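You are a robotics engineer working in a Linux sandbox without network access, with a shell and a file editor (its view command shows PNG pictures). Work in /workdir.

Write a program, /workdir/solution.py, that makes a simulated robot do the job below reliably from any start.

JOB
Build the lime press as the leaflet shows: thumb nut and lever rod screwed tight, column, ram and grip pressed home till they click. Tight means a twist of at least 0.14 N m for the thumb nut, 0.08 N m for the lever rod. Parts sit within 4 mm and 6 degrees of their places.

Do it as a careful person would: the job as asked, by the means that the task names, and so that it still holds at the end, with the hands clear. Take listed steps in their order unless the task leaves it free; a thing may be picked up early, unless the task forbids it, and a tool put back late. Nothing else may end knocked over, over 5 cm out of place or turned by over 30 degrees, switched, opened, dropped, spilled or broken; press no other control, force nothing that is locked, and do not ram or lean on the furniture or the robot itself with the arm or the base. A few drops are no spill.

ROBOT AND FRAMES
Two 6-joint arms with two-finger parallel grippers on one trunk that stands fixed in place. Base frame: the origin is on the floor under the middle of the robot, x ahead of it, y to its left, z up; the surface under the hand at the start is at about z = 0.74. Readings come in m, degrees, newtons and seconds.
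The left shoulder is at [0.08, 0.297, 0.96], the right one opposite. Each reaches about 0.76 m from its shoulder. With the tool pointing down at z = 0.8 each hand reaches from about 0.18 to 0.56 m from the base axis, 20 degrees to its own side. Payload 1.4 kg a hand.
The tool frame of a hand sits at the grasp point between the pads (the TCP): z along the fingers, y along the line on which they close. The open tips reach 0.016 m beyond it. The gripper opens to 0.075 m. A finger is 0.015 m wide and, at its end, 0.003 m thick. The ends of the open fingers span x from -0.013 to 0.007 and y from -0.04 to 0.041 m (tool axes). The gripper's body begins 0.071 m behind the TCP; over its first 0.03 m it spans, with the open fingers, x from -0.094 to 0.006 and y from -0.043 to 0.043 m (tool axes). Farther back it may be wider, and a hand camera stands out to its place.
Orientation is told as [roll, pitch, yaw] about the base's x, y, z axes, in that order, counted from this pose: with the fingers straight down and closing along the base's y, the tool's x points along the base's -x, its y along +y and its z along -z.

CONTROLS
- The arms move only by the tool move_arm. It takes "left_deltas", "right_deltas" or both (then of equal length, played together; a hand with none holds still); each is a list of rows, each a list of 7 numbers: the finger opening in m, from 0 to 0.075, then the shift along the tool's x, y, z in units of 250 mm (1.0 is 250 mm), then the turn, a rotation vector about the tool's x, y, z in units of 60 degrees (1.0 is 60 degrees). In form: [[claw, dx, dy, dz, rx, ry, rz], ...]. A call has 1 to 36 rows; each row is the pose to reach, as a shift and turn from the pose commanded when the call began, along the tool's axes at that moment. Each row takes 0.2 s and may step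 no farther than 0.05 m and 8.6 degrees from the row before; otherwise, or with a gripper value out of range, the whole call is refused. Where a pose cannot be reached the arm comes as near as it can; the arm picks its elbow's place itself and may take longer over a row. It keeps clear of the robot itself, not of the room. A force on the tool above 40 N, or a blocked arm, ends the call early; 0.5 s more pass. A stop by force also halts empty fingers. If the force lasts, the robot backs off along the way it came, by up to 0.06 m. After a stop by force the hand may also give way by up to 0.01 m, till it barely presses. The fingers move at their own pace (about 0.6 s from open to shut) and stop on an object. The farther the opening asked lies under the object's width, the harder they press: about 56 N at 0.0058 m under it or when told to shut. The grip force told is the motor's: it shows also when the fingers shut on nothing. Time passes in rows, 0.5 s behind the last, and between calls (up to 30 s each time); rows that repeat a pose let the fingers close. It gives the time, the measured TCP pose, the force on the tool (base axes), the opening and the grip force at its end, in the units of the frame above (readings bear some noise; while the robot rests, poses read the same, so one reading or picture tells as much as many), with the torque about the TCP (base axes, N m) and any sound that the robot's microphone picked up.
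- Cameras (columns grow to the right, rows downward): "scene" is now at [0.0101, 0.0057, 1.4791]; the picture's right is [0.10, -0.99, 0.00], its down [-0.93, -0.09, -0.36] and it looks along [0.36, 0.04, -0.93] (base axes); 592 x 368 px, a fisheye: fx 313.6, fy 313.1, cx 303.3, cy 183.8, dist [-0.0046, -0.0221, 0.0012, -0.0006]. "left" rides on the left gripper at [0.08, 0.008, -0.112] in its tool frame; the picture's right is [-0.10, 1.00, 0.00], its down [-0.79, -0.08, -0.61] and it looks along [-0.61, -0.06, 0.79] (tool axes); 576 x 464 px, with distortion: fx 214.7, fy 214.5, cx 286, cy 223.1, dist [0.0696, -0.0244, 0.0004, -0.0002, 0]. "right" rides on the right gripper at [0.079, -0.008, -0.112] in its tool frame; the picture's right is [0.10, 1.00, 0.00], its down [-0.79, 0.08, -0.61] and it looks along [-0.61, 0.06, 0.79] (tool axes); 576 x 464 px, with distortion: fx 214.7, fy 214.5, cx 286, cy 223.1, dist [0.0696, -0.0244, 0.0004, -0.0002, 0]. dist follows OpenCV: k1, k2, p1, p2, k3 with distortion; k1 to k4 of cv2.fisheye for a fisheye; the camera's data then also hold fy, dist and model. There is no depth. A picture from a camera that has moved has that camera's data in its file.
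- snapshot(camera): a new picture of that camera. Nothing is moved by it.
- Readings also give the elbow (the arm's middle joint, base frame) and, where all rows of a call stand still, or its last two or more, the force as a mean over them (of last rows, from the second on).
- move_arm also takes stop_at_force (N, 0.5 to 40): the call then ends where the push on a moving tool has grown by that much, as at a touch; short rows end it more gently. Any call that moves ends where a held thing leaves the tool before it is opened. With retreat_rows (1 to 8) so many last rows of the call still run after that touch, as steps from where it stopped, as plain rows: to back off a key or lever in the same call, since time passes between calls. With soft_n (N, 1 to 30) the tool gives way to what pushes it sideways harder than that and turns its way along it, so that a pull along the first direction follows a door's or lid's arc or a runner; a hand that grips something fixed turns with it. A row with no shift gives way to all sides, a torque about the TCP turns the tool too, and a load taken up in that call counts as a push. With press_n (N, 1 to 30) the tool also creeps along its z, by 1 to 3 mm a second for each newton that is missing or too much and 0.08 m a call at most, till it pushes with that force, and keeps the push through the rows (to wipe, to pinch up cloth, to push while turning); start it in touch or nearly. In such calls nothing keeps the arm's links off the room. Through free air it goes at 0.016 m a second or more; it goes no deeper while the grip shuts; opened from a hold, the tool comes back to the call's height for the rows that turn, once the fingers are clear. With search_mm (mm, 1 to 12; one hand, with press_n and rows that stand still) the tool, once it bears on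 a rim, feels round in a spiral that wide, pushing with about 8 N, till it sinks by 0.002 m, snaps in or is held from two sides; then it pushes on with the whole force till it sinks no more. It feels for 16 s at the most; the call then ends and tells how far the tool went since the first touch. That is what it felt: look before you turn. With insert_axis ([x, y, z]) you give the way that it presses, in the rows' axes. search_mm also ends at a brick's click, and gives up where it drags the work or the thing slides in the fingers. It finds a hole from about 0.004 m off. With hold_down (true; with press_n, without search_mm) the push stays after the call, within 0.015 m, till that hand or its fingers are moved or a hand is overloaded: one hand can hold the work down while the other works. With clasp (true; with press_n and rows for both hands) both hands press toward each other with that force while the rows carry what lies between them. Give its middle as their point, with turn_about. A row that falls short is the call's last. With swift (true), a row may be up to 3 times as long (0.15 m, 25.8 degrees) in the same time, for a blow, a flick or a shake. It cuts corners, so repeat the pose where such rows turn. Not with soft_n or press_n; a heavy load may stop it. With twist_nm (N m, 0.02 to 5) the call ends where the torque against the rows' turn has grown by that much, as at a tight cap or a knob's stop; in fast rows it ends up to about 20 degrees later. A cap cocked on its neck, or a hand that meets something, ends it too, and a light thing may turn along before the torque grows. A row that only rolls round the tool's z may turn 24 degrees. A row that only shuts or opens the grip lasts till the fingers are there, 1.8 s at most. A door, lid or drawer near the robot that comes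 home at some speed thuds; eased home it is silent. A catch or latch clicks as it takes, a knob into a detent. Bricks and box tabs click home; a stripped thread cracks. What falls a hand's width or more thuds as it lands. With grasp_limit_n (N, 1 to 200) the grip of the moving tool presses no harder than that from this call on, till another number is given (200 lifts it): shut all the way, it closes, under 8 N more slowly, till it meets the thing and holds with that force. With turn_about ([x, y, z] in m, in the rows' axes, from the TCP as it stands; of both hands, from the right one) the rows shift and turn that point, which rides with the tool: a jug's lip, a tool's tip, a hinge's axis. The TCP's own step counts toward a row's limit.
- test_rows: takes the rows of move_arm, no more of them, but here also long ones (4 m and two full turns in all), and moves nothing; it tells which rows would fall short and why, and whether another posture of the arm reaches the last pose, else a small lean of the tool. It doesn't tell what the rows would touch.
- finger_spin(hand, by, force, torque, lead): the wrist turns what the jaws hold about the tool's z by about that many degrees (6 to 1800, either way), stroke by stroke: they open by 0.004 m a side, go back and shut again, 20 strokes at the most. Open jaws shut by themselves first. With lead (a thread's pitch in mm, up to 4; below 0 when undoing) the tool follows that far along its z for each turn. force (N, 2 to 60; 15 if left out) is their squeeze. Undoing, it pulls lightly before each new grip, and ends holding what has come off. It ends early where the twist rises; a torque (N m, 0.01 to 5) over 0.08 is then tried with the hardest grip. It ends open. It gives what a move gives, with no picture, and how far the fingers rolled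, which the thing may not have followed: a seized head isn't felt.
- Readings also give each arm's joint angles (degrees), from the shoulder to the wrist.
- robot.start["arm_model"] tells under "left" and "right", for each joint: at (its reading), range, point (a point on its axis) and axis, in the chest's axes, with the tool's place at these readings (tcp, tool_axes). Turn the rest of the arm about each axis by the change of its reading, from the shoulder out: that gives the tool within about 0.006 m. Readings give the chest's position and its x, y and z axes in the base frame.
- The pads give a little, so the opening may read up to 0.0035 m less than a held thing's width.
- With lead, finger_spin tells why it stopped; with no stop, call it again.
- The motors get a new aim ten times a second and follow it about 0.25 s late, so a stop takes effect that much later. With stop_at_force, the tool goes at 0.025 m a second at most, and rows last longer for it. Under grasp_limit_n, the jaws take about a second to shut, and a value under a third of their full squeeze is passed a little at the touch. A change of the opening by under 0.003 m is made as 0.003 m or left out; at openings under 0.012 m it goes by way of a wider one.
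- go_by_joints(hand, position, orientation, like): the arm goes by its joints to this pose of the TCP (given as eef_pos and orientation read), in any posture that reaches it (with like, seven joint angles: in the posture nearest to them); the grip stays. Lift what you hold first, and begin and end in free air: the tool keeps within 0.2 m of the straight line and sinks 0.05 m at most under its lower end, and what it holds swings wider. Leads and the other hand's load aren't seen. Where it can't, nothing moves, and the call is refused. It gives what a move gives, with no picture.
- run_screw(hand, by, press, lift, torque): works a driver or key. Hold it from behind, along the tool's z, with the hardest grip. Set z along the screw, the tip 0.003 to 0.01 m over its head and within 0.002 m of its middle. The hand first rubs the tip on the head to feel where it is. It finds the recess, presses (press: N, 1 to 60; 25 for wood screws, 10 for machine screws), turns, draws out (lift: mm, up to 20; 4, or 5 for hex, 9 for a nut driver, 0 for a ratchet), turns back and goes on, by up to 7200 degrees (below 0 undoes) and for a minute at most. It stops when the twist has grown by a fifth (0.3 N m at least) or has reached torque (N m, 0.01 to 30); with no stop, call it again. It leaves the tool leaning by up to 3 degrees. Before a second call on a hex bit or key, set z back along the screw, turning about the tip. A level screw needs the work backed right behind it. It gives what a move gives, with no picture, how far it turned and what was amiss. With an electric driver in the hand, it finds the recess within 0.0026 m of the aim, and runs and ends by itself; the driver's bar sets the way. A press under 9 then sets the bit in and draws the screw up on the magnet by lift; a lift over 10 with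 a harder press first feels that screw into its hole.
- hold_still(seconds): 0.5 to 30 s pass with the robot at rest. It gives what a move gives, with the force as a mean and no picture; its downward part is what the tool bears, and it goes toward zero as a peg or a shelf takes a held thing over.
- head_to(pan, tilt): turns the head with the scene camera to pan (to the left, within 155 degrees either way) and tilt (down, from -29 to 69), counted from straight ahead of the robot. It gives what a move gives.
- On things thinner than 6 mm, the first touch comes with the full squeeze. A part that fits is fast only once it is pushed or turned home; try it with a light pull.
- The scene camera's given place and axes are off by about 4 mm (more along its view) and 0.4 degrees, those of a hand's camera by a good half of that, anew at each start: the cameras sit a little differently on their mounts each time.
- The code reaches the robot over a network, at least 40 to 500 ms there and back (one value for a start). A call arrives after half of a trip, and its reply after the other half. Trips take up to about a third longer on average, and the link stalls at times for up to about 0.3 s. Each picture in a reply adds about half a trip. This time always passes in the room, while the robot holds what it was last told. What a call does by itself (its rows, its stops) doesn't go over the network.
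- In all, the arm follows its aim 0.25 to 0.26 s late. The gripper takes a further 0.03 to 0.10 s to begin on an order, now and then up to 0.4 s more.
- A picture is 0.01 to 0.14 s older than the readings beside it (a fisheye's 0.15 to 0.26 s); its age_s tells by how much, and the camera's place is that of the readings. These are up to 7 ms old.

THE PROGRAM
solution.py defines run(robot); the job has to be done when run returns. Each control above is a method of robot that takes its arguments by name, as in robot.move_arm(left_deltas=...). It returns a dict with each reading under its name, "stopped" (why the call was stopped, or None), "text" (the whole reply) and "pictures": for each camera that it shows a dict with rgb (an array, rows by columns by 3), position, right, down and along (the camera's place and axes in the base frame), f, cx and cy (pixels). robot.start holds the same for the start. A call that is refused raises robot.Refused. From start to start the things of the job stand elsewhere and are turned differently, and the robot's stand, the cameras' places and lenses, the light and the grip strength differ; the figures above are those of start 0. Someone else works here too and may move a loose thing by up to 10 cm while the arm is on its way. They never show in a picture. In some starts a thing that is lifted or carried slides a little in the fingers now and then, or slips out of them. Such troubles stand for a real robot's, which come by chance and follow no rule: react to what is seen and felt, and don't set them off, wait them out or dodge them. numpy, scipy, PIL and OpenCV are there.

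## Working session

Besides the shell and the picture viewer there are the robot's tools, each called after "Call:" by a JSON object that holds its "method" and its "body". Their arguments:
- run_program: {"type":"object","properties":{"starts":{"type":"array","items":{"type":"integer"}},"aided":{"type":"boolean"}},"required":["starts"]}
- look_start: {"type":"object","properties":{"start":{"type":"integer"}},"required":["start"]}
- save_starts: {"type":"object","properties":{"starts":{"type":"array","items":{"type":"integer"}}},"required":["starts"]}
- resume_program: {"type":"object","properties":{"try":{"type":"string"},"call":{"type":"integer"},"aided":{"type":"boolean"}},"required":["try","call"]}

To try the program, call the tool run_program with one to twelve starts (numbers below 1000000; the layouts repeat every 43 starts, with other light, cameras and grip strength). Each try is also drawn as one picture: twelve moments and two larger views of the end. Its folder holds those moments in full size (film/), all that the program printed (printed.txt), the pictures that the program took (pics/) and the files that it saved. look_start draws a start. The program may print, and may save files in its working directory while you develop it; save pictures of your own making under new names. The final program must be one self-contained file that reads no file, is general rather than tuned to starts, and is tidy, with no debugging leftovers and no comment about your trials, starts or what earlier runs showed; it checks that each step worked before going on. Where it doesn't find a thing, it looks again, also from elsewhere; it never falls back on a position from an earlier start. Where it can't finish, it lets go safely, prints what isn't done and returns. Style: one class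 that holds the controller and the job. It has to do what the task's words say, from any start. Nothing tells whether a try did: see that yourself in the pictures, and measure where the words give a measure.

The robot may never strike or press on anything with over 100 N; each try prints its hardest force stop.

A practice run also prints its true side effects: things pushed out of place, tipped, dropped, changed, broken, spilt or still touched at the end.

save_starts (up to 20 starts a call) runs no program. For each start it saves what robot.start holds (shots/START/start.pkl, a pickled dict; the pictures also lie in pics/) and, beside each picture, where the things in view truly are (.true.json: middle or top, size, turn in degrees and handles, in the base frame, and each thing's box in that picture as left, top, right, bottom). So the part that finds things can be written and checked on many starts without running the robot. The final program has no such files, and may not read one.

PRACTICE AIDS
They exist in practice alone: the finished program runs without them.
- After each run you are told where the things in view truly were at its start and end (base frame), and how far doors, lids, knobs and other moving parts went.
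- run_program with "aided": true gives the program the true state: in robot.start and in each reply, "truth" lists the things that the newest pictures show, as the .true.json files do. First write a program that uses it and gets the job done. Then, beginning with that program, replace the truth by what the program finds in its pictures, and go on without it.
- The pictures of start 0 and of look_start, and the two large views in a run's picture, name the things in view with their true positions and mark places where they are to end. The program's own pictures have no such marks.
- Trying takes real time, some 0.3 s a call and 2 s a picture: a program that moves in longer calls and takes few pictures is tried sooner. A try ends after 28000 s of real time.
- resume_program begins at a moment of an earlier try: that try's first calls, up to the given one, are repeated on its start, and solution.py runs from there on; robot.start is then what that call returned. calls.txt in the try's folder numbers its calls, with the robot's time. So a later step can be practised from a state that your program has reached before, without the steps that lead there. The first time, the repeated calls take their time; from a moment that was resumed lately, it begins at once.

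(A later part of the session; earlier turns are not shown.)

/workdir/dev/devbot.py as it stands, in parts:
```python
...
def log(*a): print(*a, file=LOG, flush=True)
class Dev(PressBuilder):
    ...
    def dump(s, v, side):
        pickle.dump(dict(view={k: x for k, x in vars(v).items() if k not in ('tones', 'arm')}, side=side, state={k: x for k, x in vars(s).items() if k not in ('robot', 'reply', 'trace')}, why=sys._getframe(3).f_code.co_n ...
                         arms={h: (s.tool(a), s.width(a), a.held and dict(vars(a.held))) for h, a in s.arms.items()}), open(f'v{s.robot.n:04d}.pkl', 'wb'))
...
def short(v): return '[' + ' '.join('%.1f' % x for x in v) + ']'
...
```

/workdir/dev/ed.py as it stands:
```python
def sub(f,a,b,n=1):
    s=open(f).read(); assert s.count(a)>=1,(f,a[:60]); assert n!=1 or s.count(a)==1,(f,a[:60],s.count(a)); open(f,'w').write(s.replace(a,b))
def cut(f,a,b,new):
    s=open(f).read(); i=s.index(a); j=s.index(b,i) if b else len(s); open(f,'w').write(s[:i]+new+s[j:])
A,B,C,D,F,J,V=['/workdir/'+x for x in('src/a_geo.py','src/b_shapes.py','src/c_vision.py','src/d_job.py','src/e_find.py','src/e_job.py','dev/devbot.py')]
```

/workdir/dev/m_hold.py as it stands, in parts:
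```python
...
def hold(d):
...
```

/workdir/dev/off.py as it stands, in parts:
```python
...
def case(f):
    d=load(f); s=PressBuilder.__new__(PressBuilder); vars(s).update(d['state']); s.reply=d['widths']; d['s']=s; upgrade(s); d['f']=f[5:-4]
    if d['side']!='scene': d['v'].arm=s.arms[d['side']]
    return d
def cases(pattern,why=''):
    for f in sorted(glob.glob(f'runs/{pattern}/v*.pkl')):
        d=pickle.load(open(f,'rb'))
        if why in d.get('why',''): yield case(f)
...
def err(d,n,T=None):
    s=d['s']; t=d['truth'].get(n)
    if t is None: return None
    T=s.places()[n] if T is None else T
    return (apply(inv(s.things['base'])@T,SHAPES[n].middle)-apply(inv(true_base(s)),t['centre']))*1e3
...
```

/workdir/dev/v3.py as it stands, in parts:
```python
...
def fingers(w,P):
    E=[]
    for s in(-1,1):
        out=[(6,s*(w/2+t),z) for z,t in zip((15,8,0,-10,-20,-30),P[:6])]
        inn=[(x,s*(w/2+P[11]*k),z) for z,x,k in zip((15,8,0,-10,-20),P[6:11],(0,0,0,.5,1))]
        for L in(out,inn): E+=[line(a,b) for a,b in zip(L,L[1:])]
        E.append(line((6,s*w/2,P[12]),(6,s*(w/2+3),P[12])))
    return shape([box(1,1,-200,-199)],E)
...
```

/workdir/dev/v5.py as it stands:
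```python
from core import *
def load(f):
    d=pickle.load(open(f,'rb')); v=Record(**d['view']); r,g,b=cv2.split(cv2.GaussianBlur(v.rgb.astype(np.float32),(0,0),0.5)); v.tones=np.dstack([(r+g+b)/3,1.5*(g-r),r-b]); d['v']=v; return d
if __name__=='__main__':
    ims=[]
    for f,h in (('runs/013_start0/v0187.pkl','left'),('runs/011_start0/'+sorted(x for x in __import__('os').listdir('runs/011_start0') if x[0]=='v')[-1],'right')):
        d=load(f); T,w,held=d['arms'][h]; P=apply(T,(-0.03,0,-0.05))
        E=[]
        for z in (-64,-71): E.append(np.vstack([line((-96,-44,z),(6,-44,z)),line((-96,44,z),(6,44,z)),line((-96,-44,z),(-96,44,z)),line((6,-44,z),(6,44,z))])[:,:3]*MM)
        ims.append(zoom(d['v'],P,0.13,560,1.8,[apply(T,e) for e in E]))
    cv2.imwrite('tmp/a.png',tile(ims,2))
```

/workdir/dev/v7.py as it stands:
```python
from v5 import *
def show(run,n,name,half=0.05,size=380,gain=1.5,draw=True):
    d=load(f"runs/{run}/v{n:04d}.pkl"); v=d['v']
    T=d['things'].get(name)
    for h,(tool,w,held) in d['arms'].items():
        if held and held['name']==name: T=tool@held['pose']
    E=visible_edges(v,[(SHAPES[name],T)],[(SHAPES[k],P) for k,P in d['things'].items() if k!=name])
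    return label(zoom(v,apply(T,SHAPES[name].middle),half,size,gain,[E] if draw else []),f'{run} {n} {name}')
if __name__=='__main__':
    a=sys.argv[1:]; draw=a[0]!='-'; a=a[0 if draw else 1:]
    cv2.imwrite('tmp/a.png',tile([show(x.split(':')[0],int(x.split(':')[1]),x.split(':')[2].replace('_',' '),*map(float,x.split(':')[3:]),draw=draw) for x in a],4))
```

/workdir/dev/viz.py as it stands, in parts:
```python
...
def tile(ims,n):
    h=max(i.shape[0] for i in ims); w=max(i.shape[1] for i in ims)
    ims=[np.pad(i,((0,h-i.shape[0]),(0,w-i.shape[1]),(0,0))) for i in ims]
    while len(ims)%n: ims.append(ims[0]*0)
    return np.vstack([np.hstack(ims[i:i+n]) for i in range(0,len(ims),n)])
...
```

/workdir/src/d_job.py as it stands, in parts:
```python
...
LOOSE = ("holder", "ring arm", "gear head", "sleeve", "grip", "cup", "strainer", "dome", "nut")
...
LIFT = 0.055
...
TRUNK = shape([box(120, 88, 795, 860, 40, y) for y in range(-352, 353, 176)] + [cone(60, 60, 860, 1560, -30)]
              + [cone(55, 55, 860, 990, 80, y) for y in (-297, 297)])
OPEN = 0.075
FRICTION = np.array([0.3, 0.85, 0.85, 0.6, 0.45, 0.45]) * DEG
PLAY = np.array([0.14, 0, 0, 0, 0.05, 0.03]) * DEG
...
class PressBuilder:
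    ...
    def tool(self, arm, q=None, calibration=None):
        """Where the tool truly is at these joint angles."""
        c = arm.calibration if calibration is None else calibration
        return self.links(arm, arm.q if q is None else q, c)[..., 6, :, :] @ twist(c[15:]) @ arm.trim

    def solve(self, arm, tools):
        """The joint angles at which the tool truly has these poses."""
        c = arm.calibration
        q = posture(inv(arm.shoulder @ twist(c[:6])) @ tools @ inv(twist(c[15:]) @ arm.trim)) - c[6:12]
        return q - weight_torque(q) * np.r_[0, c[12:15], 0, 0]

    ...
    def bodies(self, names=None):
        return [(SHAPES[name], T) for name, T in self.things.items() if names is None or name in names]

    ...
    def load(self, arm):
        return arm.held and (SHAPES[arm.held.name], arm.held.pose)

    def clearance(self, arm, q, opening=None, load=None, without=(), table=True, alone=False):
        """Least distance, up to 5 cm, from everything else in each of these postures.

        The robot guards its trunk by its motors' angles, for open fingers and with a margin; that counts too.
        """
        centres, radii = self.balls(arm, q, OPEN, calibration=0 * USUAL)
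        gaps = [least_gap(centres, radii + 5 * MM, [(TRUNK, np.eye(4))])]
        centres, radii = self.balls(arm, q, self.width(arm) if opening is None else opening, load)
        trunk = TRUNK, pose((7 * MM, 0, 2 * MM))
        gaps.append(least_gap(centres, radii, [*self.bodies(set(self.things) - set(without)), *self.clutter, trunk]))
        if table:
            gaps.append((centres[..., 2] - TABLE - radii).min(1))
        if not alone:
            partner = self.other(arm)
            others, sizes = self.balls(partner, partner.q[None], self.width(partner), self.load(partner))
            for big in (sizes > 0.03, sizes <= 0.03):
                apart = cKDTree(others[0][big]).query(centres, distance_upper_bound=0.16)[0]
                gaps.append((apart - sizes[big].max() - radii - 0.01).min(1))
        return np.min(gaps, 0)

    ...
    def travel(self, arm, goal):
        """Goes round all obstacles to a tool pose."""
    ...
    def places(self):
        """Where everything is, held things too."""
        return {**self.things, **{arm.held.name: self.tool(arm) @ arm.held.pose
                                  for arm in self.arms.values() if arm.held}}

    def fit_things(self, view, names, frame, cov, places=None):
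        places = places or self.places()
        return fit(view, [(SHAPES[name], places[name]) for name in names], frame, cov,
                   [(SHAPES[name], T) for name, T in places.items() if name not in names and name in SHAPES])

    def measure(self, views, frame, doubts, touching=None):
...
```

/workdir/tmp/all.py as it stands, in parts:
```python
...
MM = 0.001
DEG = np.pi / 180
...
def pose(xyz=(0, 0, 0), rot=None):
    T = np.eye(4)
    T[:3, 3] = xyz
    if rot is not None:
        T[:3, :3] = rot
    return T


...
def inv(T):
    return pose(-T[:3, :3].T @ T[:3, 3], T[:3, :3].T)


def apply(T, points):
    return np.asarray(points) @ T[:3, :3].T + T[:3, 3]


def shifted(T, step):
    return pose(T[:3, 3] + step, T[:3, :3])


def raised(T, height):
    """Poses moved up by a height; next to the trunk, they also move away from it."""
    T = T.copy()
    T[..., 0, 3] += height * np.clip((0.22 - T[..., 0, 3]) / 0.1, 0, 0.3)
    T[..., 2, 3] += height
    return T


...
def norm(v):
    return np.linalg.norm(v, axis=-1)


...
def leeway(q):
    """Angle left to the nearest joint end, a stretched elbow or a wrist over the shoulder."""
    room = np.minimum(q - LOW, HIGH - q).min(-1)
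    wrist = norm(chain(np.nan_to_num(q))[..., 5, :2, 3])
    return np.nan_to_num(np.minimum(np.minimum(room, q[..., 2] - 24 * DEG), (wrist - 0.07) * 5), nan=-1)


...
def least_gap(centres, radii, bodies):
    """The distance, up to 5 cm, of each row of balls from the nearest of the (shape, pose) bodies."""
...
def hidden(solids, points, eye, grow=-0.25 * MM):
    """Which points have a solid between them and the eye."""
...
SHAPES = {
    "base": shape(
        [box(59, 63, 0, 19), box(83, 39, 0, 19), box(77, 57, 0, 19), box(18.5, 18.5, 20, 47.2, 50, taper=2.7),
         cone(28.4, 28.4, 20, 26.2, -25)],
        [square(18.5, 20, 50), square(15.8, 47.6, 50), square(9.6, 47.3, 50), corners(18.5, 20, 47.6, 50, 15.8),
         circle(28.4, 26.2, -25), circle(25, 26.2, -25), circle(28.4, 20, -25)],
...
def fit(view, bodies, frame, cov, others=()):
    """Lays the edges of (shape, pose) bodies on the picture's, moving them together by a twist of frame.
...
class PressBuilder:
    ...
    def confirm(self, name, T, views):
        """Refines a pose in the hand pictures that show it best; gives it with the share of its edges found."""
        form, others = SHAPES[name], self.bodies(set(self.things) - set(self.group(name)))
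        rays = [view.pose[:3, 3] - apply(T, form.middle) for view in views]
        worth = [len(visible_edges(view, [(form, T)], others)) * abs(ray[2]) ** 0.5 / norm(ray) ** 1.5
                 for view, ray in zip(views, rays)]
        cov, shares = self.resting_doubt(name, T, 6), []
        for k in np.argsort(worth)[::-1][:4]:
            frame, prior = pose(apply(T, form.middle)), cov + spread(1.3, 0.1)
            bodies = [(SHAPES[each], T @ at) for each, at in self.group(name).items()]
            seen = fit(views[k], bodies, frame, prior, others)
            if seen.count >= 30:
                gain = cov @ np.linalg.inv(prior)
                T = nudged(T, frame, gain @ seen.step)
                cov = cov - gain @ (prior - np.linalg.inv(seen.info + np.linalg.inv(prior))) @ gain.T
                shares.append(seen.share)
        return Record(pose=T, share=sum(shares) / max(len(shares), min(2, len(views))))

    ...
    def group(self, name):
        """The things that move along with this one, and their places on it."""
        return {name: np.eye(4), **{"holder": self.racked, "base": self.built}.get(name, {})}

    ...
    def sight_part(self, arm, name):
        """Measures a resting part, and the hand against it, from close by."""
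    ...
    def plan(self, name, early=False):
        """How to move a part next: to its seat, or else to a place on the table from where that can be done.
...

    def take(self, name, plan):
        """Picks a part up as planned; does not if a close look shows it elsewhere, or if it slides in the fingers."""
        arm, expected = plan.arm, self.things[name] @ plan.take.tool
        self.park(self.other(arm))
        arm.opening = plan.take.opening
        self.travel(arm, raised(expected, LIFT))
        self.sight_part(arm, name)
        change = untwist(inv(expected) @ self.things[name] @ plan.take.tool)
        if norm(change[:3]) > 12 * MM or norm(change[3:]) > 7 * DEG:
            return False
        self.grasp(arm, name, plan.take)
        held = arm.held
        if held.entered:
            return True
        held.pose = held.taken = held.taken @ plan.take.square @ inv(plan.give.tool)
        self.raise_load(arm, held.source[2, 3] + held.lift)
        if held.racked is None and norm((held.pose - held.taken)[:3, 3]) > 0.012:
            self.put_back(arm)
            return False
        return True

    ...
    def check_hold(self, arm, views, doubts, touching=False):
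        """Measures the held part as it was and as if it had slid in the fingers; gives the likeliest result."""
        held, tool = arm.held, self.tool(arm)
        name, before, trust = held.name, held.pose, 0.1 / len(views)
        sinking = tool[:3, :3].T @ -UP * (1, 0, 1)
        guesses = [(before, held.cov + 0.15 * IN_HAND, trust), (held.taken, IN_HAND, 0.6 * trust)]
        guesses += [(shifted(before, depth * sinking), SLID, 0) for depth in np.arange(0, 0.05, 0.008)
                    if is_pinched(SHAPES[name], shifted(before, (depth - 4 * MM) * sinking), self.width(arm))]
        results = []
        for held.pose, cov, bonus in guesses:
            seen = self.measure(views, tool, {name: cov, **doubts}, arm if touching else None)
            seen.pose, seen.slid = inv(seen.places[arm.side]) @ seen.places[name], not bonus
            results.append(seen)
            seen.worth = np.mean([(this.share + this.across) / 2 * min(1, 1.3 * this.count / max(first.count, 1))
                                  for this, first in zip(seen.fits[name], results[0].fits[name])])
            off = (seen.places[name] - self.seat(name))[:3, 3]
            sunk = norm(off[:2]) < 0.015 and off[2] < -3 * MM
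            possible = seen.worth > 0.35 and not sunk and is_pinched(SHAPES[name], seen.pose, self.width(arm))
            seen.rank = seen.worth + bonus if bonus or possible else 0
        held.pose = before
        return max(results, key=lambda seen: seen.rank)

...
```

```bash
cd /workdir; export OMP_NUM_THREADS=1 OPENBLAS_NUM_THREADS=1; cat > dev/v21.py <<'E'
from v7 import *
ims=[show('044_start248',311,'sleeve',0.045,draw=False,gain=1.5),show('044_start248',311,'sleeve',0.045,gain=3),show('044_start248',471,'sleeve',0.045,gain=3,draw=False),show('044_start248',471,'sleeve',0.045,gain=3),
 show('044_start250',745,'grip',0.05,draw=False,gain=2),show('044_start250',745,'grip',0.05,gain=2),show('044_start250',747,'grip',0.05,draw=False,gain=2),show('044_start250',747,'grip',0.05,gain=2)]
cv2.imwrite('tmp/a.png',tile(ims,4))
E
python dev/v21.py; sed -n 1,200p src/c_vision.py
```

```text
# ------------------------------------------------------------------ pictures

def project(view, points):
    """Pixels of points given in the camera's frame."""
    depth = np.maximum(points[..., 2], 1e-3)
    x, y, d = points[..., 0] / depth, points[..., 1] / depth, view.dist
    r2 = x * x + y * y + 1e-18
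    if view.fisheye:
        t = np.arctan(np.sqrt(r2))
        scale = t * np.polyval([*d[::-1], 1], t * t) / np.sqrt(r2)
        u, v = x * scale, y * scale
    else:
        r2 = np.minimum(r2, 3.2)
        scale = 1 + r2 * (d[0] + r2 * (d[1] + r2 * d[4]))
        u = x * scale + 2 * d[2] * x * y + d[3] * (r2 + 2 * x * x)
        v = y * scale + d[2] * (r2 + 2 * y * y) + 2 * d[3] * x * y
    return np.stack([u, v], -1) * view.focal + view.centre


def make_view(picture):
    rgb = np.ascontiguousarray(picture["rgb"][..., :3])
    red, green, blue = cv2.split(cv2.GaussianBlur(rgb.astype(np.float32), (0, 0), 0.5))
    axes = Rotation.from_matrix(np.array([picture["right"], picture["down"], picture["along"]]).T)
    return Record(rgb=rgb, tones=np.dstack([(red + green + blue) / 3, 1.5 * (green - red), red - blue]),
                  focal=np.array([picture["f"], picture["fy"]]), centre=np.array([picture["cx"], picture["cy"]]),
                  dist=picture["dist"], fisheye=picture["model"] == "fisheye",
                  pose=pose(picture["position"], axes.as_matrix()),
                  free=cv2.copyMakeBorder(np.ones((rgb.shape[0] - 8, rgb.shape[1] - 8), np.uint8), 4, 4, 4, 4, 0))


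def block_out(view, points, grow=2):
    """Marks what a convex body, given by its corners in the world, covers in the picture."""
    points = apply(inv(view.pose), points)
    steps = np.linspace(0, 1, 4)[:, None, None, None]
    points = (points[:, None] * steps + points[None] * (1 - steps)).reshape(-1, 3)
    points = points[points[:, 2] > 0.3 * norm(points)]
    if len(points) > 2:
        hull = cv2.convexHull(project(view, points).round().astype(np.int32))
        cv2.fillConvexPoly(view.free, hull, 0)
        cv2.polylines(view.free, [hull], True, 0, 2 * grow)


def block_out_hand(view, tool, opening):
    for finger in finger_slices(opening):
        for k in range(len(finger) - 1):
            block_out(view, apply(tool, finger[k:k + 2].reshape(-1, 3)))
    for ends in HAND_BOXES:
        block_out(view, apply(tool, list(itertools.product(*ends.T))))


def is_free(view, points):
    """Whether points in the camera's frame show in the picture, with no hand before them."""
    u, v = project(view, points).round().astype(int).T
    rows, columns = view.free.shape
    return (points[:, 2] > 0.02) & (view.free[np.clip(v, 0, rows - 1), np.clip(u, 0, columns - 1)] > 0)


def visible_edges(view, bodies, others=()):
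    """World rows of point and direction on the edges of (shape, pose) bodies that the view should show."""
    eye, found = view.pose[:3, 3], []
    for form, T in bodies:
        edges = contours(form, apply(inv(T), eye))
        edges = np.hstack([apply(T, edges[:, :3]), edges[:, 3:] @ T[:3, :3].T])
        edges = edges[is_free(view, apply(inv(view.pose), edges[:, :3]))]
        for other, place in (*bodies, *others):
            if other is not form:
                back = inv(place)
                edges = edges[~hidden(other.solids, apply(back, edges[:, :3]), apply(back, eye))]
        found.append(edges)
    return np.vstack(found)


def edge_profiles(view, edges, frame, reach):
    """For each edge point: the contrast at offsets across it, and its pixels of travel per twist of frame."""
    to_camera = inv(view.pose)
    points = apply(to_camera, edges[:, :3])
    pixels = project(view, points)
    slope = np.stack([project(view, points + 1e-5 * axis) - pixels for axis in to_camera[:3, :3].T], -1) / 1e-5
    along = (slope @ edges[:, 3:, None])[..., 0]
    along /= norm(along)[:, None] + 1e-9
    across = along[:, ::-1] * [1, -1]
    pull = (across[:, None] @ slope)[:, 0]
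    travel = np.hstack([pull @ frame[:3, :3], np.cross(edges[:, :3] - frame[:3, 3], pull) @ frame[:3, :3]])
    offsets = np.arange(-2 * reach - 1, 2 * reach + 2) / 2
    tones = 0
    for step in (-1, 0, 1):
        at = (pixels[:, None] + across[:, None] * offsets[:, None] + along[:, None] * step).astype(np.float32)
        tones = tones + cv2.remap(view.tones, at, None, cv2.INTER_CUBIC, borderMode=cv2.BORDER_REPLICATE) / 3
    light = uniform_filter1d(tones[..., 0], 9, axis=1)[:, 1:-1] + 20
    return offsets[1:-1], norm(tones[:, 2:] - tones[:, :-2]) / light, travel


def search_twist(offsets, contrast, travel, cov):
    """The twist that lays most edge points on contrast, found by narrowing down random trials."""
    random = np.random.default_rng(0)
    strength, rows = contrast / (contrast + 0.05), np.arange(len(travel))
    mean, root, rarity = np.zeros(6), np.linalg.cholesky(cov), np.linalg.inv(cov)
    for blur in offsets[-1] * np.array([0.3, 0.2, 0.14, 0.1, 0.07, 0.05, 0.03]) + 0.4:
        smooth = gaussian_filter1d(maximum_filter1d(strength, int(blur) + 1, axis=1), blur, axis=1)
        trials = mean + random.standard_normal((1500, 6)) @ root.T
        at = np.clip((2 * (trials @ travel.T - offsets[0]) + 0.5).astype(int), 0, len(offsets) - 1)
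        score = smooth[rows, at].mean(1) - 0.002 * (trials @ rarity * trials).sum(1)
        best = trials[np.argsort(-score)[:70]]
        mean, root = best.mean(0), np.linalg.cholesky(1.5 * np.cov(best.T) + 1e-6 * cov)
    return mean


def fit(view, bodies, frame, cov, others=()):
    """Lays the edges of (shape, pose) bodies on the picture's, moving them together by a twist of frame.

    cov is what is believed of that twist beforehand. The result holds the twist, the information that
    the picture gives about it, the share of the edges that was found (in all, and of those that lie
    across the first body's axis), and how many were looked for.
    """
    step, rarity = np.zeros(6), np.linalg.inv(cov)
    result = Record(step=step, info=np.zeros((6, 6)), share=0.0, across=0.0, count=0)
    reach, searches = 24, 0
    for window in (0, 0, 3, 2, 2):
        moved = frame @ twist(step)
        edges = visible_edges(view, [(form, moved @ inv(frame) @ T) for form, T in bodies], others)
        if len(edges) < 12:
            return result
        edges = edges[::1 + len(edges) // 500]
        offsets, contrast, travel = edge_profiles(view, edges, moved, window or reach)
        if not window:
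            left = cov * (0.1 if searches else 1)
            doubt = np.sqrt(np.percentile((travel @ left * travel).sum(1), 90))
            if doubt > 0.8:
                keep = np.abs(offsets) <= 3 * doubt + 2
                step = step + search_twist(offsets[keep], contrast[:, keep], travel, left)
            reach, searches = int(min(24, doubt + 4)), searches + 1
            continue
        before, here, after = contrast[:, :-2], contrast[:, 1:-1], contrast[:, 2:]
        peaks = here * (here >= before) * (here > after) * np.exp(-(offsets[1:-1] / window) ** 2)
        k, rows = peaks.argmax(1), np.arange(len(edges))
        a, b, c = before[rows, k], here[rows, k], after[rows, k]
        gap = offsets[1:-1][k] + 0.5 * np.clip(0.5 * (a - c) / (a - 2 * b + c - 1e-9), -0.5, 0.5)
        trust = (peaks[rows, k] > 0) * (b > 0.015) * b / (b + 0.04)
        change = np.zeros(6)
        for _ in range(6):
            weight = trust / (1 + ((gap - travel @ change) / (0.25 * window)) ** 2)
            scaled = travel.T * weight / 0.4 ** 2 / max(3, len(edges) / 40)
            info = scaled @ travel
            change = np.linalg.solve(info + rarity, scaled @ gap - rarity @ step)
        step = step + change
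    across = np.average(weight, weights=np.abs(travel[:, :3] @ frame[:3, :3].T @ bodies[0][1][:3, 2]))
    return Record(step=step, info=info, share=weight.mean(), across=across, count=len(edges))


def range_doubt(view, form, T, frame, error):
    """One picture judges distance by size, so a small error of a shape puts it far off along the ray."""
    ray = frame[:3, :3].T @ (apply(T, form.middle) - view.pose[:3, 3]) * error / np.sort(form.size)[1]
    return block_diag(np.outer(ray, ray), np.zeros((3, 3))) + spread(0.15, 0.02)


# ------------------------------------------------------------------ the table from above

CELL = 0.002
AREA = np.array([(0.1, -0.62), (0.95, 0.72)])


def from_above(view, height):
    """The picture laid on a level plane over the table (rows along x, columns along y), and what of it shows."""
    x, y = np.meshgrid(*(np.arange(a, b, CELL) for a, b in AREA.T), indexing="ij")
    at = project(view, apply(inv(view.pose), np.dstack([x, y, np.full_like(x, TABLE + height)]))).astype(np.float32)
    return (cv2.remap(view.rgb, at, None, cv2.INTER_LINEAR).astype(np.float32),
            cv2.remap(view.free, at, None, cv2.INTER_NEAREST) > 0)


def is_green(rgb):
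    return rgb[..., 1] > 1.17 * np.maximum(rgb[..., 0], rgb[..., 2]) + 2


def blobs(mask):
    """The table positions of the cells of each connected patch."""
    count, labels = cv2.connectedComponents(mask.astype(np.uint8))
    return [np.argwhere(labels == k) * CELL + AREA[0] for k in range(1, count)]


def find_base(view):
    """The base is the one large green plate; gives its pose, or None."""
    rgb, shown = from_above(view, 0.018)
    green = cv2.morphologyEx((is_green(rgb) & shown).astype(np.uint8), cv2.MORPH_CLOSE, np.ones((7, 7)))
    best = Record(share=0.3, pose=None)
    for cells in blobs(cv2.morphologyEx(green, cv2.MORPH_OPEN, np.ones((25, 25)))):
        if not 0.015 < len(cells) * CELL ** 2 < 0.028:
            continue
        long_side = np.linalg.eigh(np.cov(cells.T))[1][:, 1]
        for sense in (1, -1):
            T = upright(*cells.mean(0), TABLE, np.arctan2(sense * long_side[1], sense * long_side[0]))
            seen = fit(view, [(SHAPES["base"], T)], T, spread(np.array([5, 5, 0.01]), np.array([0.01, 0.01, 4])))
            if seen.share > best.share:
                best = Record(share=seen.share, pose=level(T @ twist(seen.step)))
    return best.pose


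# ------------------------------------------------------------------ finding loose things
```

View /workdir/tmp/a.png

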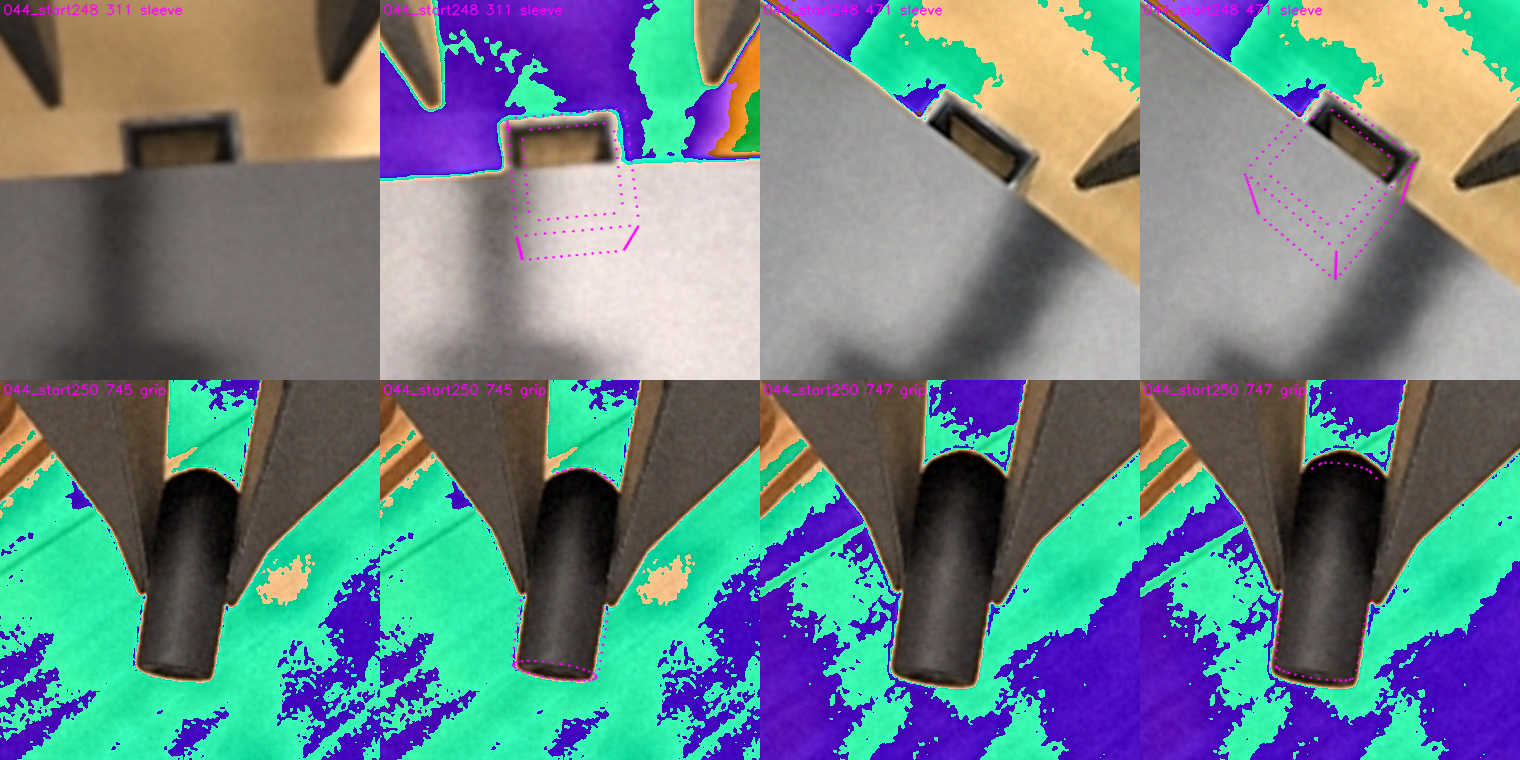

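```bash
cd /workdir; export OMP_NUM_THREADS=1 OPENBLAS_NUM_THREADS=1; cat > dev/r36.py <<'E'
"""all hypotheses of single-view hold checks"""
from off import *
out=[]; part=int(sys.argv[1])
runs=sorted(glob.glob('runs/03[0-9]*')+glob.glob('runs/04*'))
for run in runs[part::2]:
  for f in sorted(glob.glob(run+'/v*.pkl')):
    try: d=pickle.load(open(f,'rb'))
    except Exception: continue
    if 'raise_load' not in d.get('why',''): continue
    d=case(f); s=d['s']; arm=d['v'].arm; held=arm.held; name=held.name
    if name not in d['truth']: continue
    res=[]; m=s.measure
    def spy(*a,**k):
        r=m(*a,**k); res.append(r); return r
    s.measure=spy; s.check_hold(arm,[d['v']],{})
    out.append((d['f'],name,norm(err(d,name)),[(r.slid,r.fits[name][0].share,r.fits[name][0].across,r.fits[name][0].count,r.rank,norm(err(d,name,r.places[name]))) for r in res]))
pickle.dump(out,open(f'tmp/holds{part}.pkl','wb')); print(len(out))
E
(timeout 560 python dev/r36.py 0 & timeout 560 python dev/r36.py 1; wait)
```

```text
539
571
```

```bash
cd /workdir; cat > dev/r37.py <<'E'
import pickle,numpy as np,collections
D=sum((pickle.load(open(f'tmp/holds{k}.pkl','rb')) for k in (0,1)),[])
def pick(H,f,t):
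    c0=max(H[0][3],1); R=[]
    for k,(slid,sh,ac,c,rank,e) in enumerate(H):
        w=(sh+ac)/2*min(1,f*c/c0); R.append(w+(t,.6*t)[k] if k<2 else w*(rank>0))
    return H[int(np.argmax(R))]
print('real slides',collections.Counter(n for f,n,e0,H in D if e0>6))
for f in (1.3,1.15,1.0):
  for t in (0.1,0.15):
    false=collections.Counter(); missed=collections.Counter()
    for fn,n,e0,H in D:
        h=pick(H,f,t); e=h[5] if h[0] else e0
        if e>6: (false if e0<=6 else missed)[n]+=1
    print(f,t,'false',dict(false),'missed',dict(missed))
for fn,n,e0,H in D:
    h=pick(H,1.3,.1)
    if n=='grip' and h[0] and (e0>6)!=(h[5]>6): print(fn,'%.0f'%e0,'same %.2f %.2f %d'%H[0][1:4],'slid %.2f %.2f %d e%.0f'%(*h[1:4],h[5]))
E
python dev/r37.py
```

```text
real slides Counter({'grip': 19, 'rod': 8, 'funnel': 6, 'ram': 4, 'sleeve': 3, 'column': 2, 'nut': 2, 'cup': 1, 'strainer': 1})
1.3 0.1 false {'ram': 4, 'grip': 19, 'strainer': 2, 'cup': 2, 'nut': 9, 'sleeve': 3} missed {'grip': 19, 'funnel': 6, 'ram': 4, 'rod': 8, 'sleeve': 3, 'nut': 2, 'strainer': 1}
1.3 0.15 false {'ram': 2, 'grip': 6, 'sleeve': 3, 'nut': 5} missed {'grip': 19, 'funnel': 6, 'ram': 4, 'rod': 8, 'sleeve': 3, 'nut': 2, 'strainer': 1}
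1.15 0.1 false {'ram': 4, 'grip': 12, 'strainer': 2, 'cup': 2, 'sleeve': 3, 'nut': 8} missed {'grip': 19, 'funnel': 6, 'ram': 4, 'rod': 8, 'sleeve': 3, 'nut': 2, 'strainer': 1}
1.15 0.15 false {'ram': 2, 'grip': 6, 'sleeve': 3, 'nut': 5} missed {'grip': 19, 'funnel': 6, 'ram': 4, 'rod': 8, 'sleeve': 3, 'nut': 2, 'strainer': 1}
1.0 0.1 false {'ram': 4, 'grip': 9, 'strainer': 1, 'cup': 1, 'sleeve': 3, 'nut': 6} missed {'grip': 19, 'funnel': 6, 'ram': 4, 'rod': 8, 'sleeve': 3, 'nut': 2, 'strainer': 1}
1.0 0.15 false {'ram': 2, 'grip': 5, 'sleeve': 3, 'nut': 4} missed {'grip': 19, 'funnel': 6, 'ram': 4, 'rod': 8, 'sleeve': 3, 'nut': 2, 'strainer': 1}
031_start7/v0859 2 same 0.38 0.51 59 slid 0.60 0.50 65 e17
031_start93/v0693 1 same 0.37 0.42 58 slid 0.60 0.50 64 e17
031_start93/v0718 1 same 0.40 0.45 56 slid 0.63 0.54 62 e16
035_start63/v0812 3 same 0.30 0.46 45 slid 0.72 0.67 50 e17
035_start63/v0836 3 same 0.43 0.48 44 slid 0.69 0.66 64 e17
040_start39/v0059 1 same 0.48 0.41 43 slid 0.59 0.53 45 e12
040_start39/v1050 2 same 0.49 0.56 45 slid 0.58 0.67 43 e15
032_start99/v0765 3 same 0.32 0.33 33 slid 0.53 0.60 42 e6
032_start99/v0787 2 same 0.47 0.50 47 slid 0.59 0.67 41 e7
033_start134/v1093 1 same 0.46 0.50 46 slid 0.61 0.66 42 e16
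033_start141/v0971 1 same 0.53 0.45 52 slid 0.65 0.62 61 e15
039_start33/v1220 1 same 0.43 0.44 65 slid 0.61 0.47 66 e10
044_start250/v0745 1 same 0.50 0.57 58 slid 0.63 0.70 46 e16
044_start250/v0770 1 same 0.51 0.56 58 slid 0.62 0.71 46 e16
044_start250/v0794 1 same 0.51 0.53 61 slid 0.60 0.70 49 e10
044_start250/v0816 0 same 0.51 0.53 61 slid 0.61 0.70 47 e17
044_start250/v0838 1 same 0.50 0.51 58 slid 0.65 0.69 43 e9
044_start250/v0864 1 same 0.52 0.54 58 slid 0.64 0.68 44 e9
044_start250/v0888 1 same 0.54 0.58 57 slid 0.65 0.69 43 e9
```

```bash
cd /workdir; sed -n 99,125p src/b_shapes.py; grep -n "def raised" -A10 src/*.py; cat >> dev/r37.py <<'E'
print()
for fn,n,e0,H in D:
    if e0>6 and n not in('grip',): print(fn,n,'%.0f'%e0,'taken e%.0f'%H[1][5],'->','%.0f'%pick(H,1.3,.1)[5],'%.0f'%pick(H,1.3,.15)[5],end='; ')
E
python dev/r37.py | tail -1
```

```text
def hidden(solids, points, eye, grow=-0.25 * MM):
    """Which points have a solid between them and the eye."""
    ray = eye - points + 1e-12
    result = np.zeros(len(points), bool)
    for is_round, x, y, hx, hy, z0, z1, taper in solids:
        a, b = (z0 - grow - points[:, 2]) / ray[:, 2], (z1 + grow - points[:, 2]) / ray[:, 2]
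        enter, leave = np.maximum(np.minimum(a, b), 0), np.minimum(np.maximum(a, b), 1)
        px, py = points[:, 0] - x, points[:, 1] - y
        less, rate = taper * (points[:, 2] - z0) - grow, taper * ray[:, 2]
        if is_round:
            r = hx - less
            A = ray[:, 0] ** 2 + ray[:, 1] ** 2 - rate ** 2 + 1e-15
            B = px * ray[:, 0] + py * ray[:, 1] + r * rate
            t = np.array([enter, leave, np.clip(-B / A, enter, np.maximum(enter, leave))])
            result |= (enter < leave) & (((A * t + 2 * B) * t + px ** 2 + py ** 2 - r ** 2).min(0) < 0)
            continue
        for p, d, half in ((px, ray[:, 0], hx), (-px, -ray[:, 0], hx), (py, ray[:, 1], hy), (-py, -ray[:, 1], hy)):
            t = (half - less - p) / (d + rate)
            leave = np.where(d + rate > 0, np.minimum(leave, t), leave)
            enter = np.where(d + rate < 0, np.maximum(enter, t), enter)
        result |= enter < leave
    return result


def contours(form, eye):
    """The edges of a shape and its outlines from this eye, without those that it hides itself."""
    edges = [form.edges]
src/a_geo.py:65:def raised(T, height):
src/a_geo.py-66-    """Poses moved up by a height; next to the trunk, they also move away from it."""
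src/a_geo.py-67-    T = T.copy()
src/a_geo.py-68-    T[..., 0, 3] += height * np.clip((0.22 - T[..., 0, 3]) / 0.1, 0, 0.3)
src/a_geo.py-69-    T[..., 2, 3] += height
src/a_geo.py-70-    return T
src/a_geo.py-71-
src/a_geo.py-72-
src/a_geo.py-73-def adjoint(T):
src/a_geo.py-74-    """Carries a twist from the frame of T into the frame that T is given in."""
src/a_geo.py-75-    R = T[:3, :3]
032_start143/v0094 column 48 taken e47 -> 4 4; 033_start135/v0185 funnel 14 taken e12 -> 12 12; 033_start139/v0771 ram 13 taken e13 -> 13 13; 033_start139/v0794 ram 6 taken e4 -> 4 4; 033_start144/v0728 rod 13 taken e13 -> 13 13; 035_start65/v0238 funnel 8 taken e8 -> 8 8; 035_start65/v0813 ram 19 taken e20 -> 20 20; 035_start69/v0504 rod 41 taken e42 -> 10 10; 035_start69/v0506 rod 9 taken e41 -> 9 9; 035_start71/v0807 rod 15 taken e15 -> 15 15; 035_start73/v0816 rod 8 taken e7 -> 8 7; 035_start73/v0842 rod 14 taken e14 -> 14 14; 030_start47/v0108 cup 19 taken e20 -> 3 3; 030_start57/v0172 funnel 12 taken e10 -> 10 10; 030_start57/v0511 rod 7 taken e9 -> 9 9; 031_start99/v0184 funnel 26 taken e26 -> 26 26; 031_start99/v0233 funnel 27 taken e27 -> 27 27; 031_start99/v0283 funnel 28 taken e29 -> 29 29; 033_start134/v0091 column 50 taken e50 -> 4 4; 033_start143/v0317 sleeve 21 taken e3 -> 21 21; 033_start143/v0343 sleeve 22 taken e2 -> 22 22; 033_start143/v0367 sleeve 22 taken e2 -> 22 22; 033_start143/v0683 ram 8 taken e8 -> 8 8; 033_start143/v0738 rod 9 taken e10 -> 10 10; 033_start145/v0470 nut 15 taken e1 -> 15 15; 039_start39/v0296 strainer 12 taken e2 -> 11 11; 040_start83/v0698 nut 16 taken e2 -> 16 16; 
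```

```bash
cd /workdir/dev; cat > e53.py <<'E'
from ed import *
sub(D,'''        trunk = TRUNK, pose((7 * MM, 0, 2 * MM))
        gaps.append(least_gap(centres, radii, [*self.bodies(set(self.things) - set(without)), *self.clutter, trunk]))
''','''        bodies = [*self.bodies(set(self.things) - set(without)), *self.clutter, NEAREST_TRUNK]
        gaps.append(least_gap(centres, radii, bodies))
''')
sub(D,'OPEN = 0.075\n','''# The head's camera places the table within some millimetres, so the trunk may be that much nearer to it.
NEAREST_TRUNK = TRUNK, pose((7 * MM, 0, 2 * MM))
OPEN = 0.075
''')
sub(D,'''        return fit(view, [(SHAPES[name], places[name]) for name in names], frame, cov,
                   [(SHAPES[name], T) for name, T in places.items() if name not in names and name in SHAPES])
''','''        others = [(SHAPES[name], T) for name, T in places.items() if name not in names and name in SHAPES]
        return fit(view, [(SHAPES[name], places[name]) for name in names], frame, cov, [*others, NEAREST_TRUNK])
''')
sub(F,"form, others = SHAPES[name], self.bodies(set(self.things) - set(self.group(name)))","form, others = SHAPES[name], [*self.bodies(set(self.things) - set(self.group(name))), NEAREST_TRUNK]")
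sub(J,'''    def take(self, name, plan):
        """Picks a part up as planned; does not if a close look shows it elsewhere, or if it slides in the fingers."""
        arm, expected = plan.arm, self.things[name] @ plan.take.tool
''','''    def lookout(self, arm, name, hover):
        """The tool's pose over a part, moved out as far as its camera needs to see the part past the trunk."""
        tools = np.array([shifted(hover, (x, 0, 0)) for x in (0, 0.02, 0.04, 0.06)])
        skin, q = apply(inv(NEAREST_TRUNK[1]) @ self.things[name], SHAPES[name].skin), self.solve(arm, tools)
        eyes = (inv(NEAREST_TRUNK[1]) @ tools @ arm.mount)[:, :3, 3]
        shown = [1 - hidden(TRUNK.solids, skin, eye).mean() for eye in eyes]
        usable = leeway(q) > 3 * DEG
        usable[usable] = self.clearance(arm, q[usable], arm.opening) > 0.008
        return tools[np.argmax(np.minimum(shown, 0.85) * np.r_[1, usable[1:]])]

    def take(self, name, plan):
        """Picks a part up as planned; does not if a close look shows it elsewhere, or if it slides in a first hold."""
        arm, expected, first = plan.arm, self.things[name] @ plan.take.tool, name not in self.handled
''')
sub(J,"        self.travel(arm, raised(expected, LIFT))\n","        self.travel(arm, self.lookout(arm, name, raised(expected, LIFT)))\n")
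sub(J,"        if held.racked is None and norm((held.pose - held.taken)[:3, 3]) > 0.012:","        if first and held.racked is None and norm((held.pose - held.taken)[:3, 3]) > 0.012:")
sub(J,"held.name, held.pose, 0.1 / len(views)","held.name, held.pose, 0.15 if len(views) == 1 else 0.05")
E
python e53.py; cd ..; dev/final.sh; export OMP_NUM_THREADS=1 OPENBLAS_NUM_THREADS=1; cat > dev/r38.py <<'E'
"""sight_part replays next to the trunk"""
from off import *
for run in sorted(glob.glob('runs/039*')+glob.glob('runs/04*')):
  for d in cases(run[5:],'sight_part'):
    s=d['s']; arm=d['v'].arm; tool=s.tool(arm)
    if tool[0,3]>0.235: continue
    n=min((k for k in LOOSE[1:] if k in s.things),key=lambda k:norm((apply(s.things[k],SHAPES[k].middle)-tool[:3,3])[:2]))
    e0=err(d,n); s.look=lambda a:d['v']; res=[]; m=s.measure
    def spy(*a,**k): r=m(*a,**k); res.append(r.fits[n][0]); return r
    s.measure=spy; out=(s.lookout(arm,n,tool)-tool)[0,3]
    try: s.sight_part(arm,n); ok='ok'
    except Trouble: ok='LOST'
    if out or ok!='ok': print(d['f'],n,'x %.3f'%tool[0,3],'out %.2f'%out,ok,e0 is not None and short(e0),e0 is not None and short(err(d,n)),['%.2f/%d'%(f.share,f.count) for f in res])
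E
python dev/r38.py
```

```text
lines 2244 longest 119
once ['run', '__init__']
never loaded ['_', 'run', '__init__']
fields never read set()
039_start33/v0149 cup x 0.209 out 0.04 ok [-2.0 -0.5 0.0] [0.9 -0.4 0.1] ['0.72/38']
039_start33/v0494 sleeve x 0.199 out 0.04 LOST [-58.2 -69.1 -0.0] [-58.2 -69.1 -0.0] ['0.00/0', '0.00/0', '0.00/0']
039_start34/v0384 dome x 0.205 out 0.02 ok [-1.5 -0.2 0.0] [-0.9 -0.0 0.1] ['0.63/63']
039_start34/v1109 grip x 0.229 out 0.00 LOST [23.2 59.1 -0.4] [23.2 59.1 -0.4] ['0.11/77', '0.12/77']
039_start35/v0320 strainer x 0.206 out 0.02 ok [-0.9 -1.9 0.7] [1.3 0.1 0.7] ['0.48/65']
039_start35/v0410 dome x 0.209 out 0.00 LOST [-48.3 70.9 -0.0] [-48.3 70.9 -0.0] ['0.16/87']
039_start35/v0497 sleeve x 0.202 out 0.02 ok [-2.7 -3.3 -0.0] [-1.7 -1.8 -0.0] ['0.51/45', '0.47/43', '0.35/65']
039_start35/v0509 sleeve x 0.202 out 0.02 ok [-2.4 -3.3 -0.0] [-1.5 -2.1 -0.1] ['0.59/48', '0.54/46', '0.45/52']
039_start37/v0159 ring arm x 0.231 out 0.02 ok [-1.7 2.5 -0.0] [0.2 1.8 -0.3] ['0.64/260']
039_start37/v0475 sleeve x 0.205 out 0.04 LOST [-1.1 -0.1 -0.0] [-1.1 -0.1 -0.0] ['0.00/0', '0.00/0', '0.00/0']
039_start37/v0486 sleeve x 0.205 out 0.02 LOST [-1.6 0.7 -0.0] [-1.6 0.7 -0.0] ['0.47/54', '0.29/76', '0.29/74']
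039_start39/v0621 nut x 0.211 out 0.02 ok [-1.4 -2.3 -0.3] [-1.4 -2.1 -0.5] ['0.52/66']
039_start41/v0123 cup x 0.208 out 0.02 ok [-1.6 0.6 0.0] [-0.3 -0.2 0.1] ['0.58/88']
039_start41/v0322 strainer x 0.210 out 0.02 ok [-1.3 -0.4 0.7] [1.9 0.3 0.4] ['0.50/67']
039_start41/v0520 gear head x 0.199 out 0.02 ok [-1.5 2.3 -0.0] [-0.2 1.7 -0.3] ['0.57/219']
039_start41/v0636 nut x 0.193 out 0.02 ok [-0.2 1.7 -0.3] [-1.3 0.2 -0.2] ['0.56/41']
039_start41/v1106 grip x 0.212 out 0.00 LOST [-53.6 3.3 -0.4] [-53.6 3.3 -0.4] ['0.13/77', '0.12/77']
039_start42/v0288 strainer x 0.221 out 0.00 LOST [30.8 226.6 0.8] [30.8 226.6 0.8] ['0.19/92']
039_start42/v0301 strainer x 0.205 out 0.02 ok [-1.1 0.7 0.7] [0.2 -0.8 1.4] ['0.56/40']
039_start42/v0377 dome x 0.197 out 0.06 LOST [-1.3 1.6 0.0] [-1.3 1.6 0.0] ['0.00/0']
039_start42/v0683 nut x 0.199 out 0.02 ok [6.8 240.0 -0.3] [15.1 246.2 0.1] ['0.29/36', '0.35/36']
040_start39/v0190 cup x 0.210 out 0.00 LOST [-49.0 41.9 0.0] [-49.0 41.9 0.0] ['0.14/80']
040_start39/v0483 dome x 0.208 out 0.02 ok [-2.1 1.7 -0.0] [-0.9 2.0 -0.0] ['0.45/94']
040_start39/v0694 nut x 0.210 out 0.02 ok [-2.0 -2.5 -0.3] [-2.2 -1.2 -0.2] ['0.49/50']
040_start42/v0283 strainer x 0.223 out 0.00 LOST [27.1 226.5 0.8] [27.1 226.5 0.8] ['0.18/92']
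040_start42/v0296 strainer x 0.206 out 0.02 ok [-1.5 0.4 0.7] [-0.7 -1.9 1.9] ['0.56/44']
040_start42/v0374 dome x 0.197 out 0.02 ok [-1.3 1.0 0.0] [-0.3 0.2 0.5] ['0.67/72']
040_start42/v0476 sleeve x 0.199 out 0.04 ok [-2.1 0.7 -0.0] [-1.5 -0.9 -0.0] ['0.68/32', '0.34/28', '0.40/34']
044_start248/v0311 sleeve x 0.197 out 0.04 LOST [-2.1 -0.6 -0.0] [-2.1 -0.6 -0.0] ['0.00/0', '0.00/0', '0.00/0']
044_start248/v0321 sleeve x 0.198 out 0.04 LOST [-2.5 0.4 -0.0] [-2.5 0.4 -0.0] ['0.00/0', '0.00/0', '0.00/0']
044_start248/v0371 sleeve x 0.195 out 0.04 LOST [-2.3 -0.4 -0.0] [-2.3 -0.4 -0.0] ['0.00/0', '0.00/0', '0.00/0']
044_start248/v0448 sleeve x 0.196 out 0.04 LOST [-2.5 0.5 -0.0] [-2.5 0.5 -0.0] ['0.00/0', '0.00/0', '0.00/0']
044_start248/v0460 sleeve x 0.196 out 0.04 LOST [-2.7 0.1 -0.0] [-2.7 0.1 -0.0] ['0.00/0', '0.00/0', '0.00/0']
044_start248/v0471 sleeve x 0.197 out 0.04 LOST [-2.3 1.6 -0.0] [-2.3 1.6 -0.0] ['0.00/0', '0.00/0', '0.00/0']
044_start248/v0495 sleeve x 0.199 out 0.02 ok [-2.1 -0.3 -0.0] [-2.6 1.5 -0.4] ['0.71/27', '0.36/18', '0.37/17']
```

```bash
cd /workdir; cat > dev/r39.py <<'E'
import re,glob,collections,numpy as np
R=collections.defaultdict(lambda:([],[]))
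for f in sorted(glob.glob('runs/03*/log.txt')+glob.glob('runs/040*/log.txt')):
    for l in open(f):
        m=re.match(r'   part (\d+) ([a-z ]+) error \[(.*?)\] -> \[(.*?)\] (.*)',l)
        if not m or m.group(2) in('column','funnel','ram','rod'): continue
        e=np.linalg.norm([float(x) for x in m.group(3).split()]); sh=max([int(x) for x in re.findall(r'[a-z]{2}(\d+)/',m.group(5))],default=0)
        if e<8: R[m.group(2)][0].append(sh)
        if e>20: R[m.group(2)][1].append(sh)
for n,(a,b) in R.items(): print(n,len(a),sorted(a)[:14],'false',sorted(b)[::-1][:8])
E
python dev/r39.py
```

```text
nut 90 [32, 36, 39, 40, 41, 41, 43, 43, 43, 43, 43, 43, 45, 45] false [60, 38, 36, 31, 16, 14, 13, 12]
cup 90 [32, 34, 44, 44, 44, 45, 46, 47, 47, 47, 48, 48, 49, 49] false [20, 20, 20, 18, 17, 16, 16, 15]
ring arm 122 [47, 47, 47, 47, 48, 49, 49, 49, 51, 51, 51, 51, 51, 51] false [24, 23, 19, 18, 18, 15, 14, 14]
strainer 89 [35, 38, 39, 39, 41, 42, 43, 44, 44, 45, 45, 45, 45, 45] false [19, 19, 18, 18, 18, 16, 14, 11]
dome 109 [27, 28, 30, 31, 31, 33, 33, 34, 34, 34, 35, 36, 36, 36] false [42, 36, 34, 28, 24, 24, 21, 17]
sleeve 117 [19, 29, 38, 42, 42, 45, 47, 49, 49, 52, 54, 54, 54, 57] false [34, 27, 23, 20, 18, 16, 13, 10]
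gear head 115 [45, 46, 46, 48, 48, 48, 49, 49, 50, 51, 51, 52, 52, 53] false [18, 15, 15, 14, 14, 11, 9, 8]
grip 110 [53, 54, 59, 62, 63, 65, 66, 66, 67, 67, 67, 68, 68, 68] false [33, 20, 19, 14, 13, 13, 12, 11]
```

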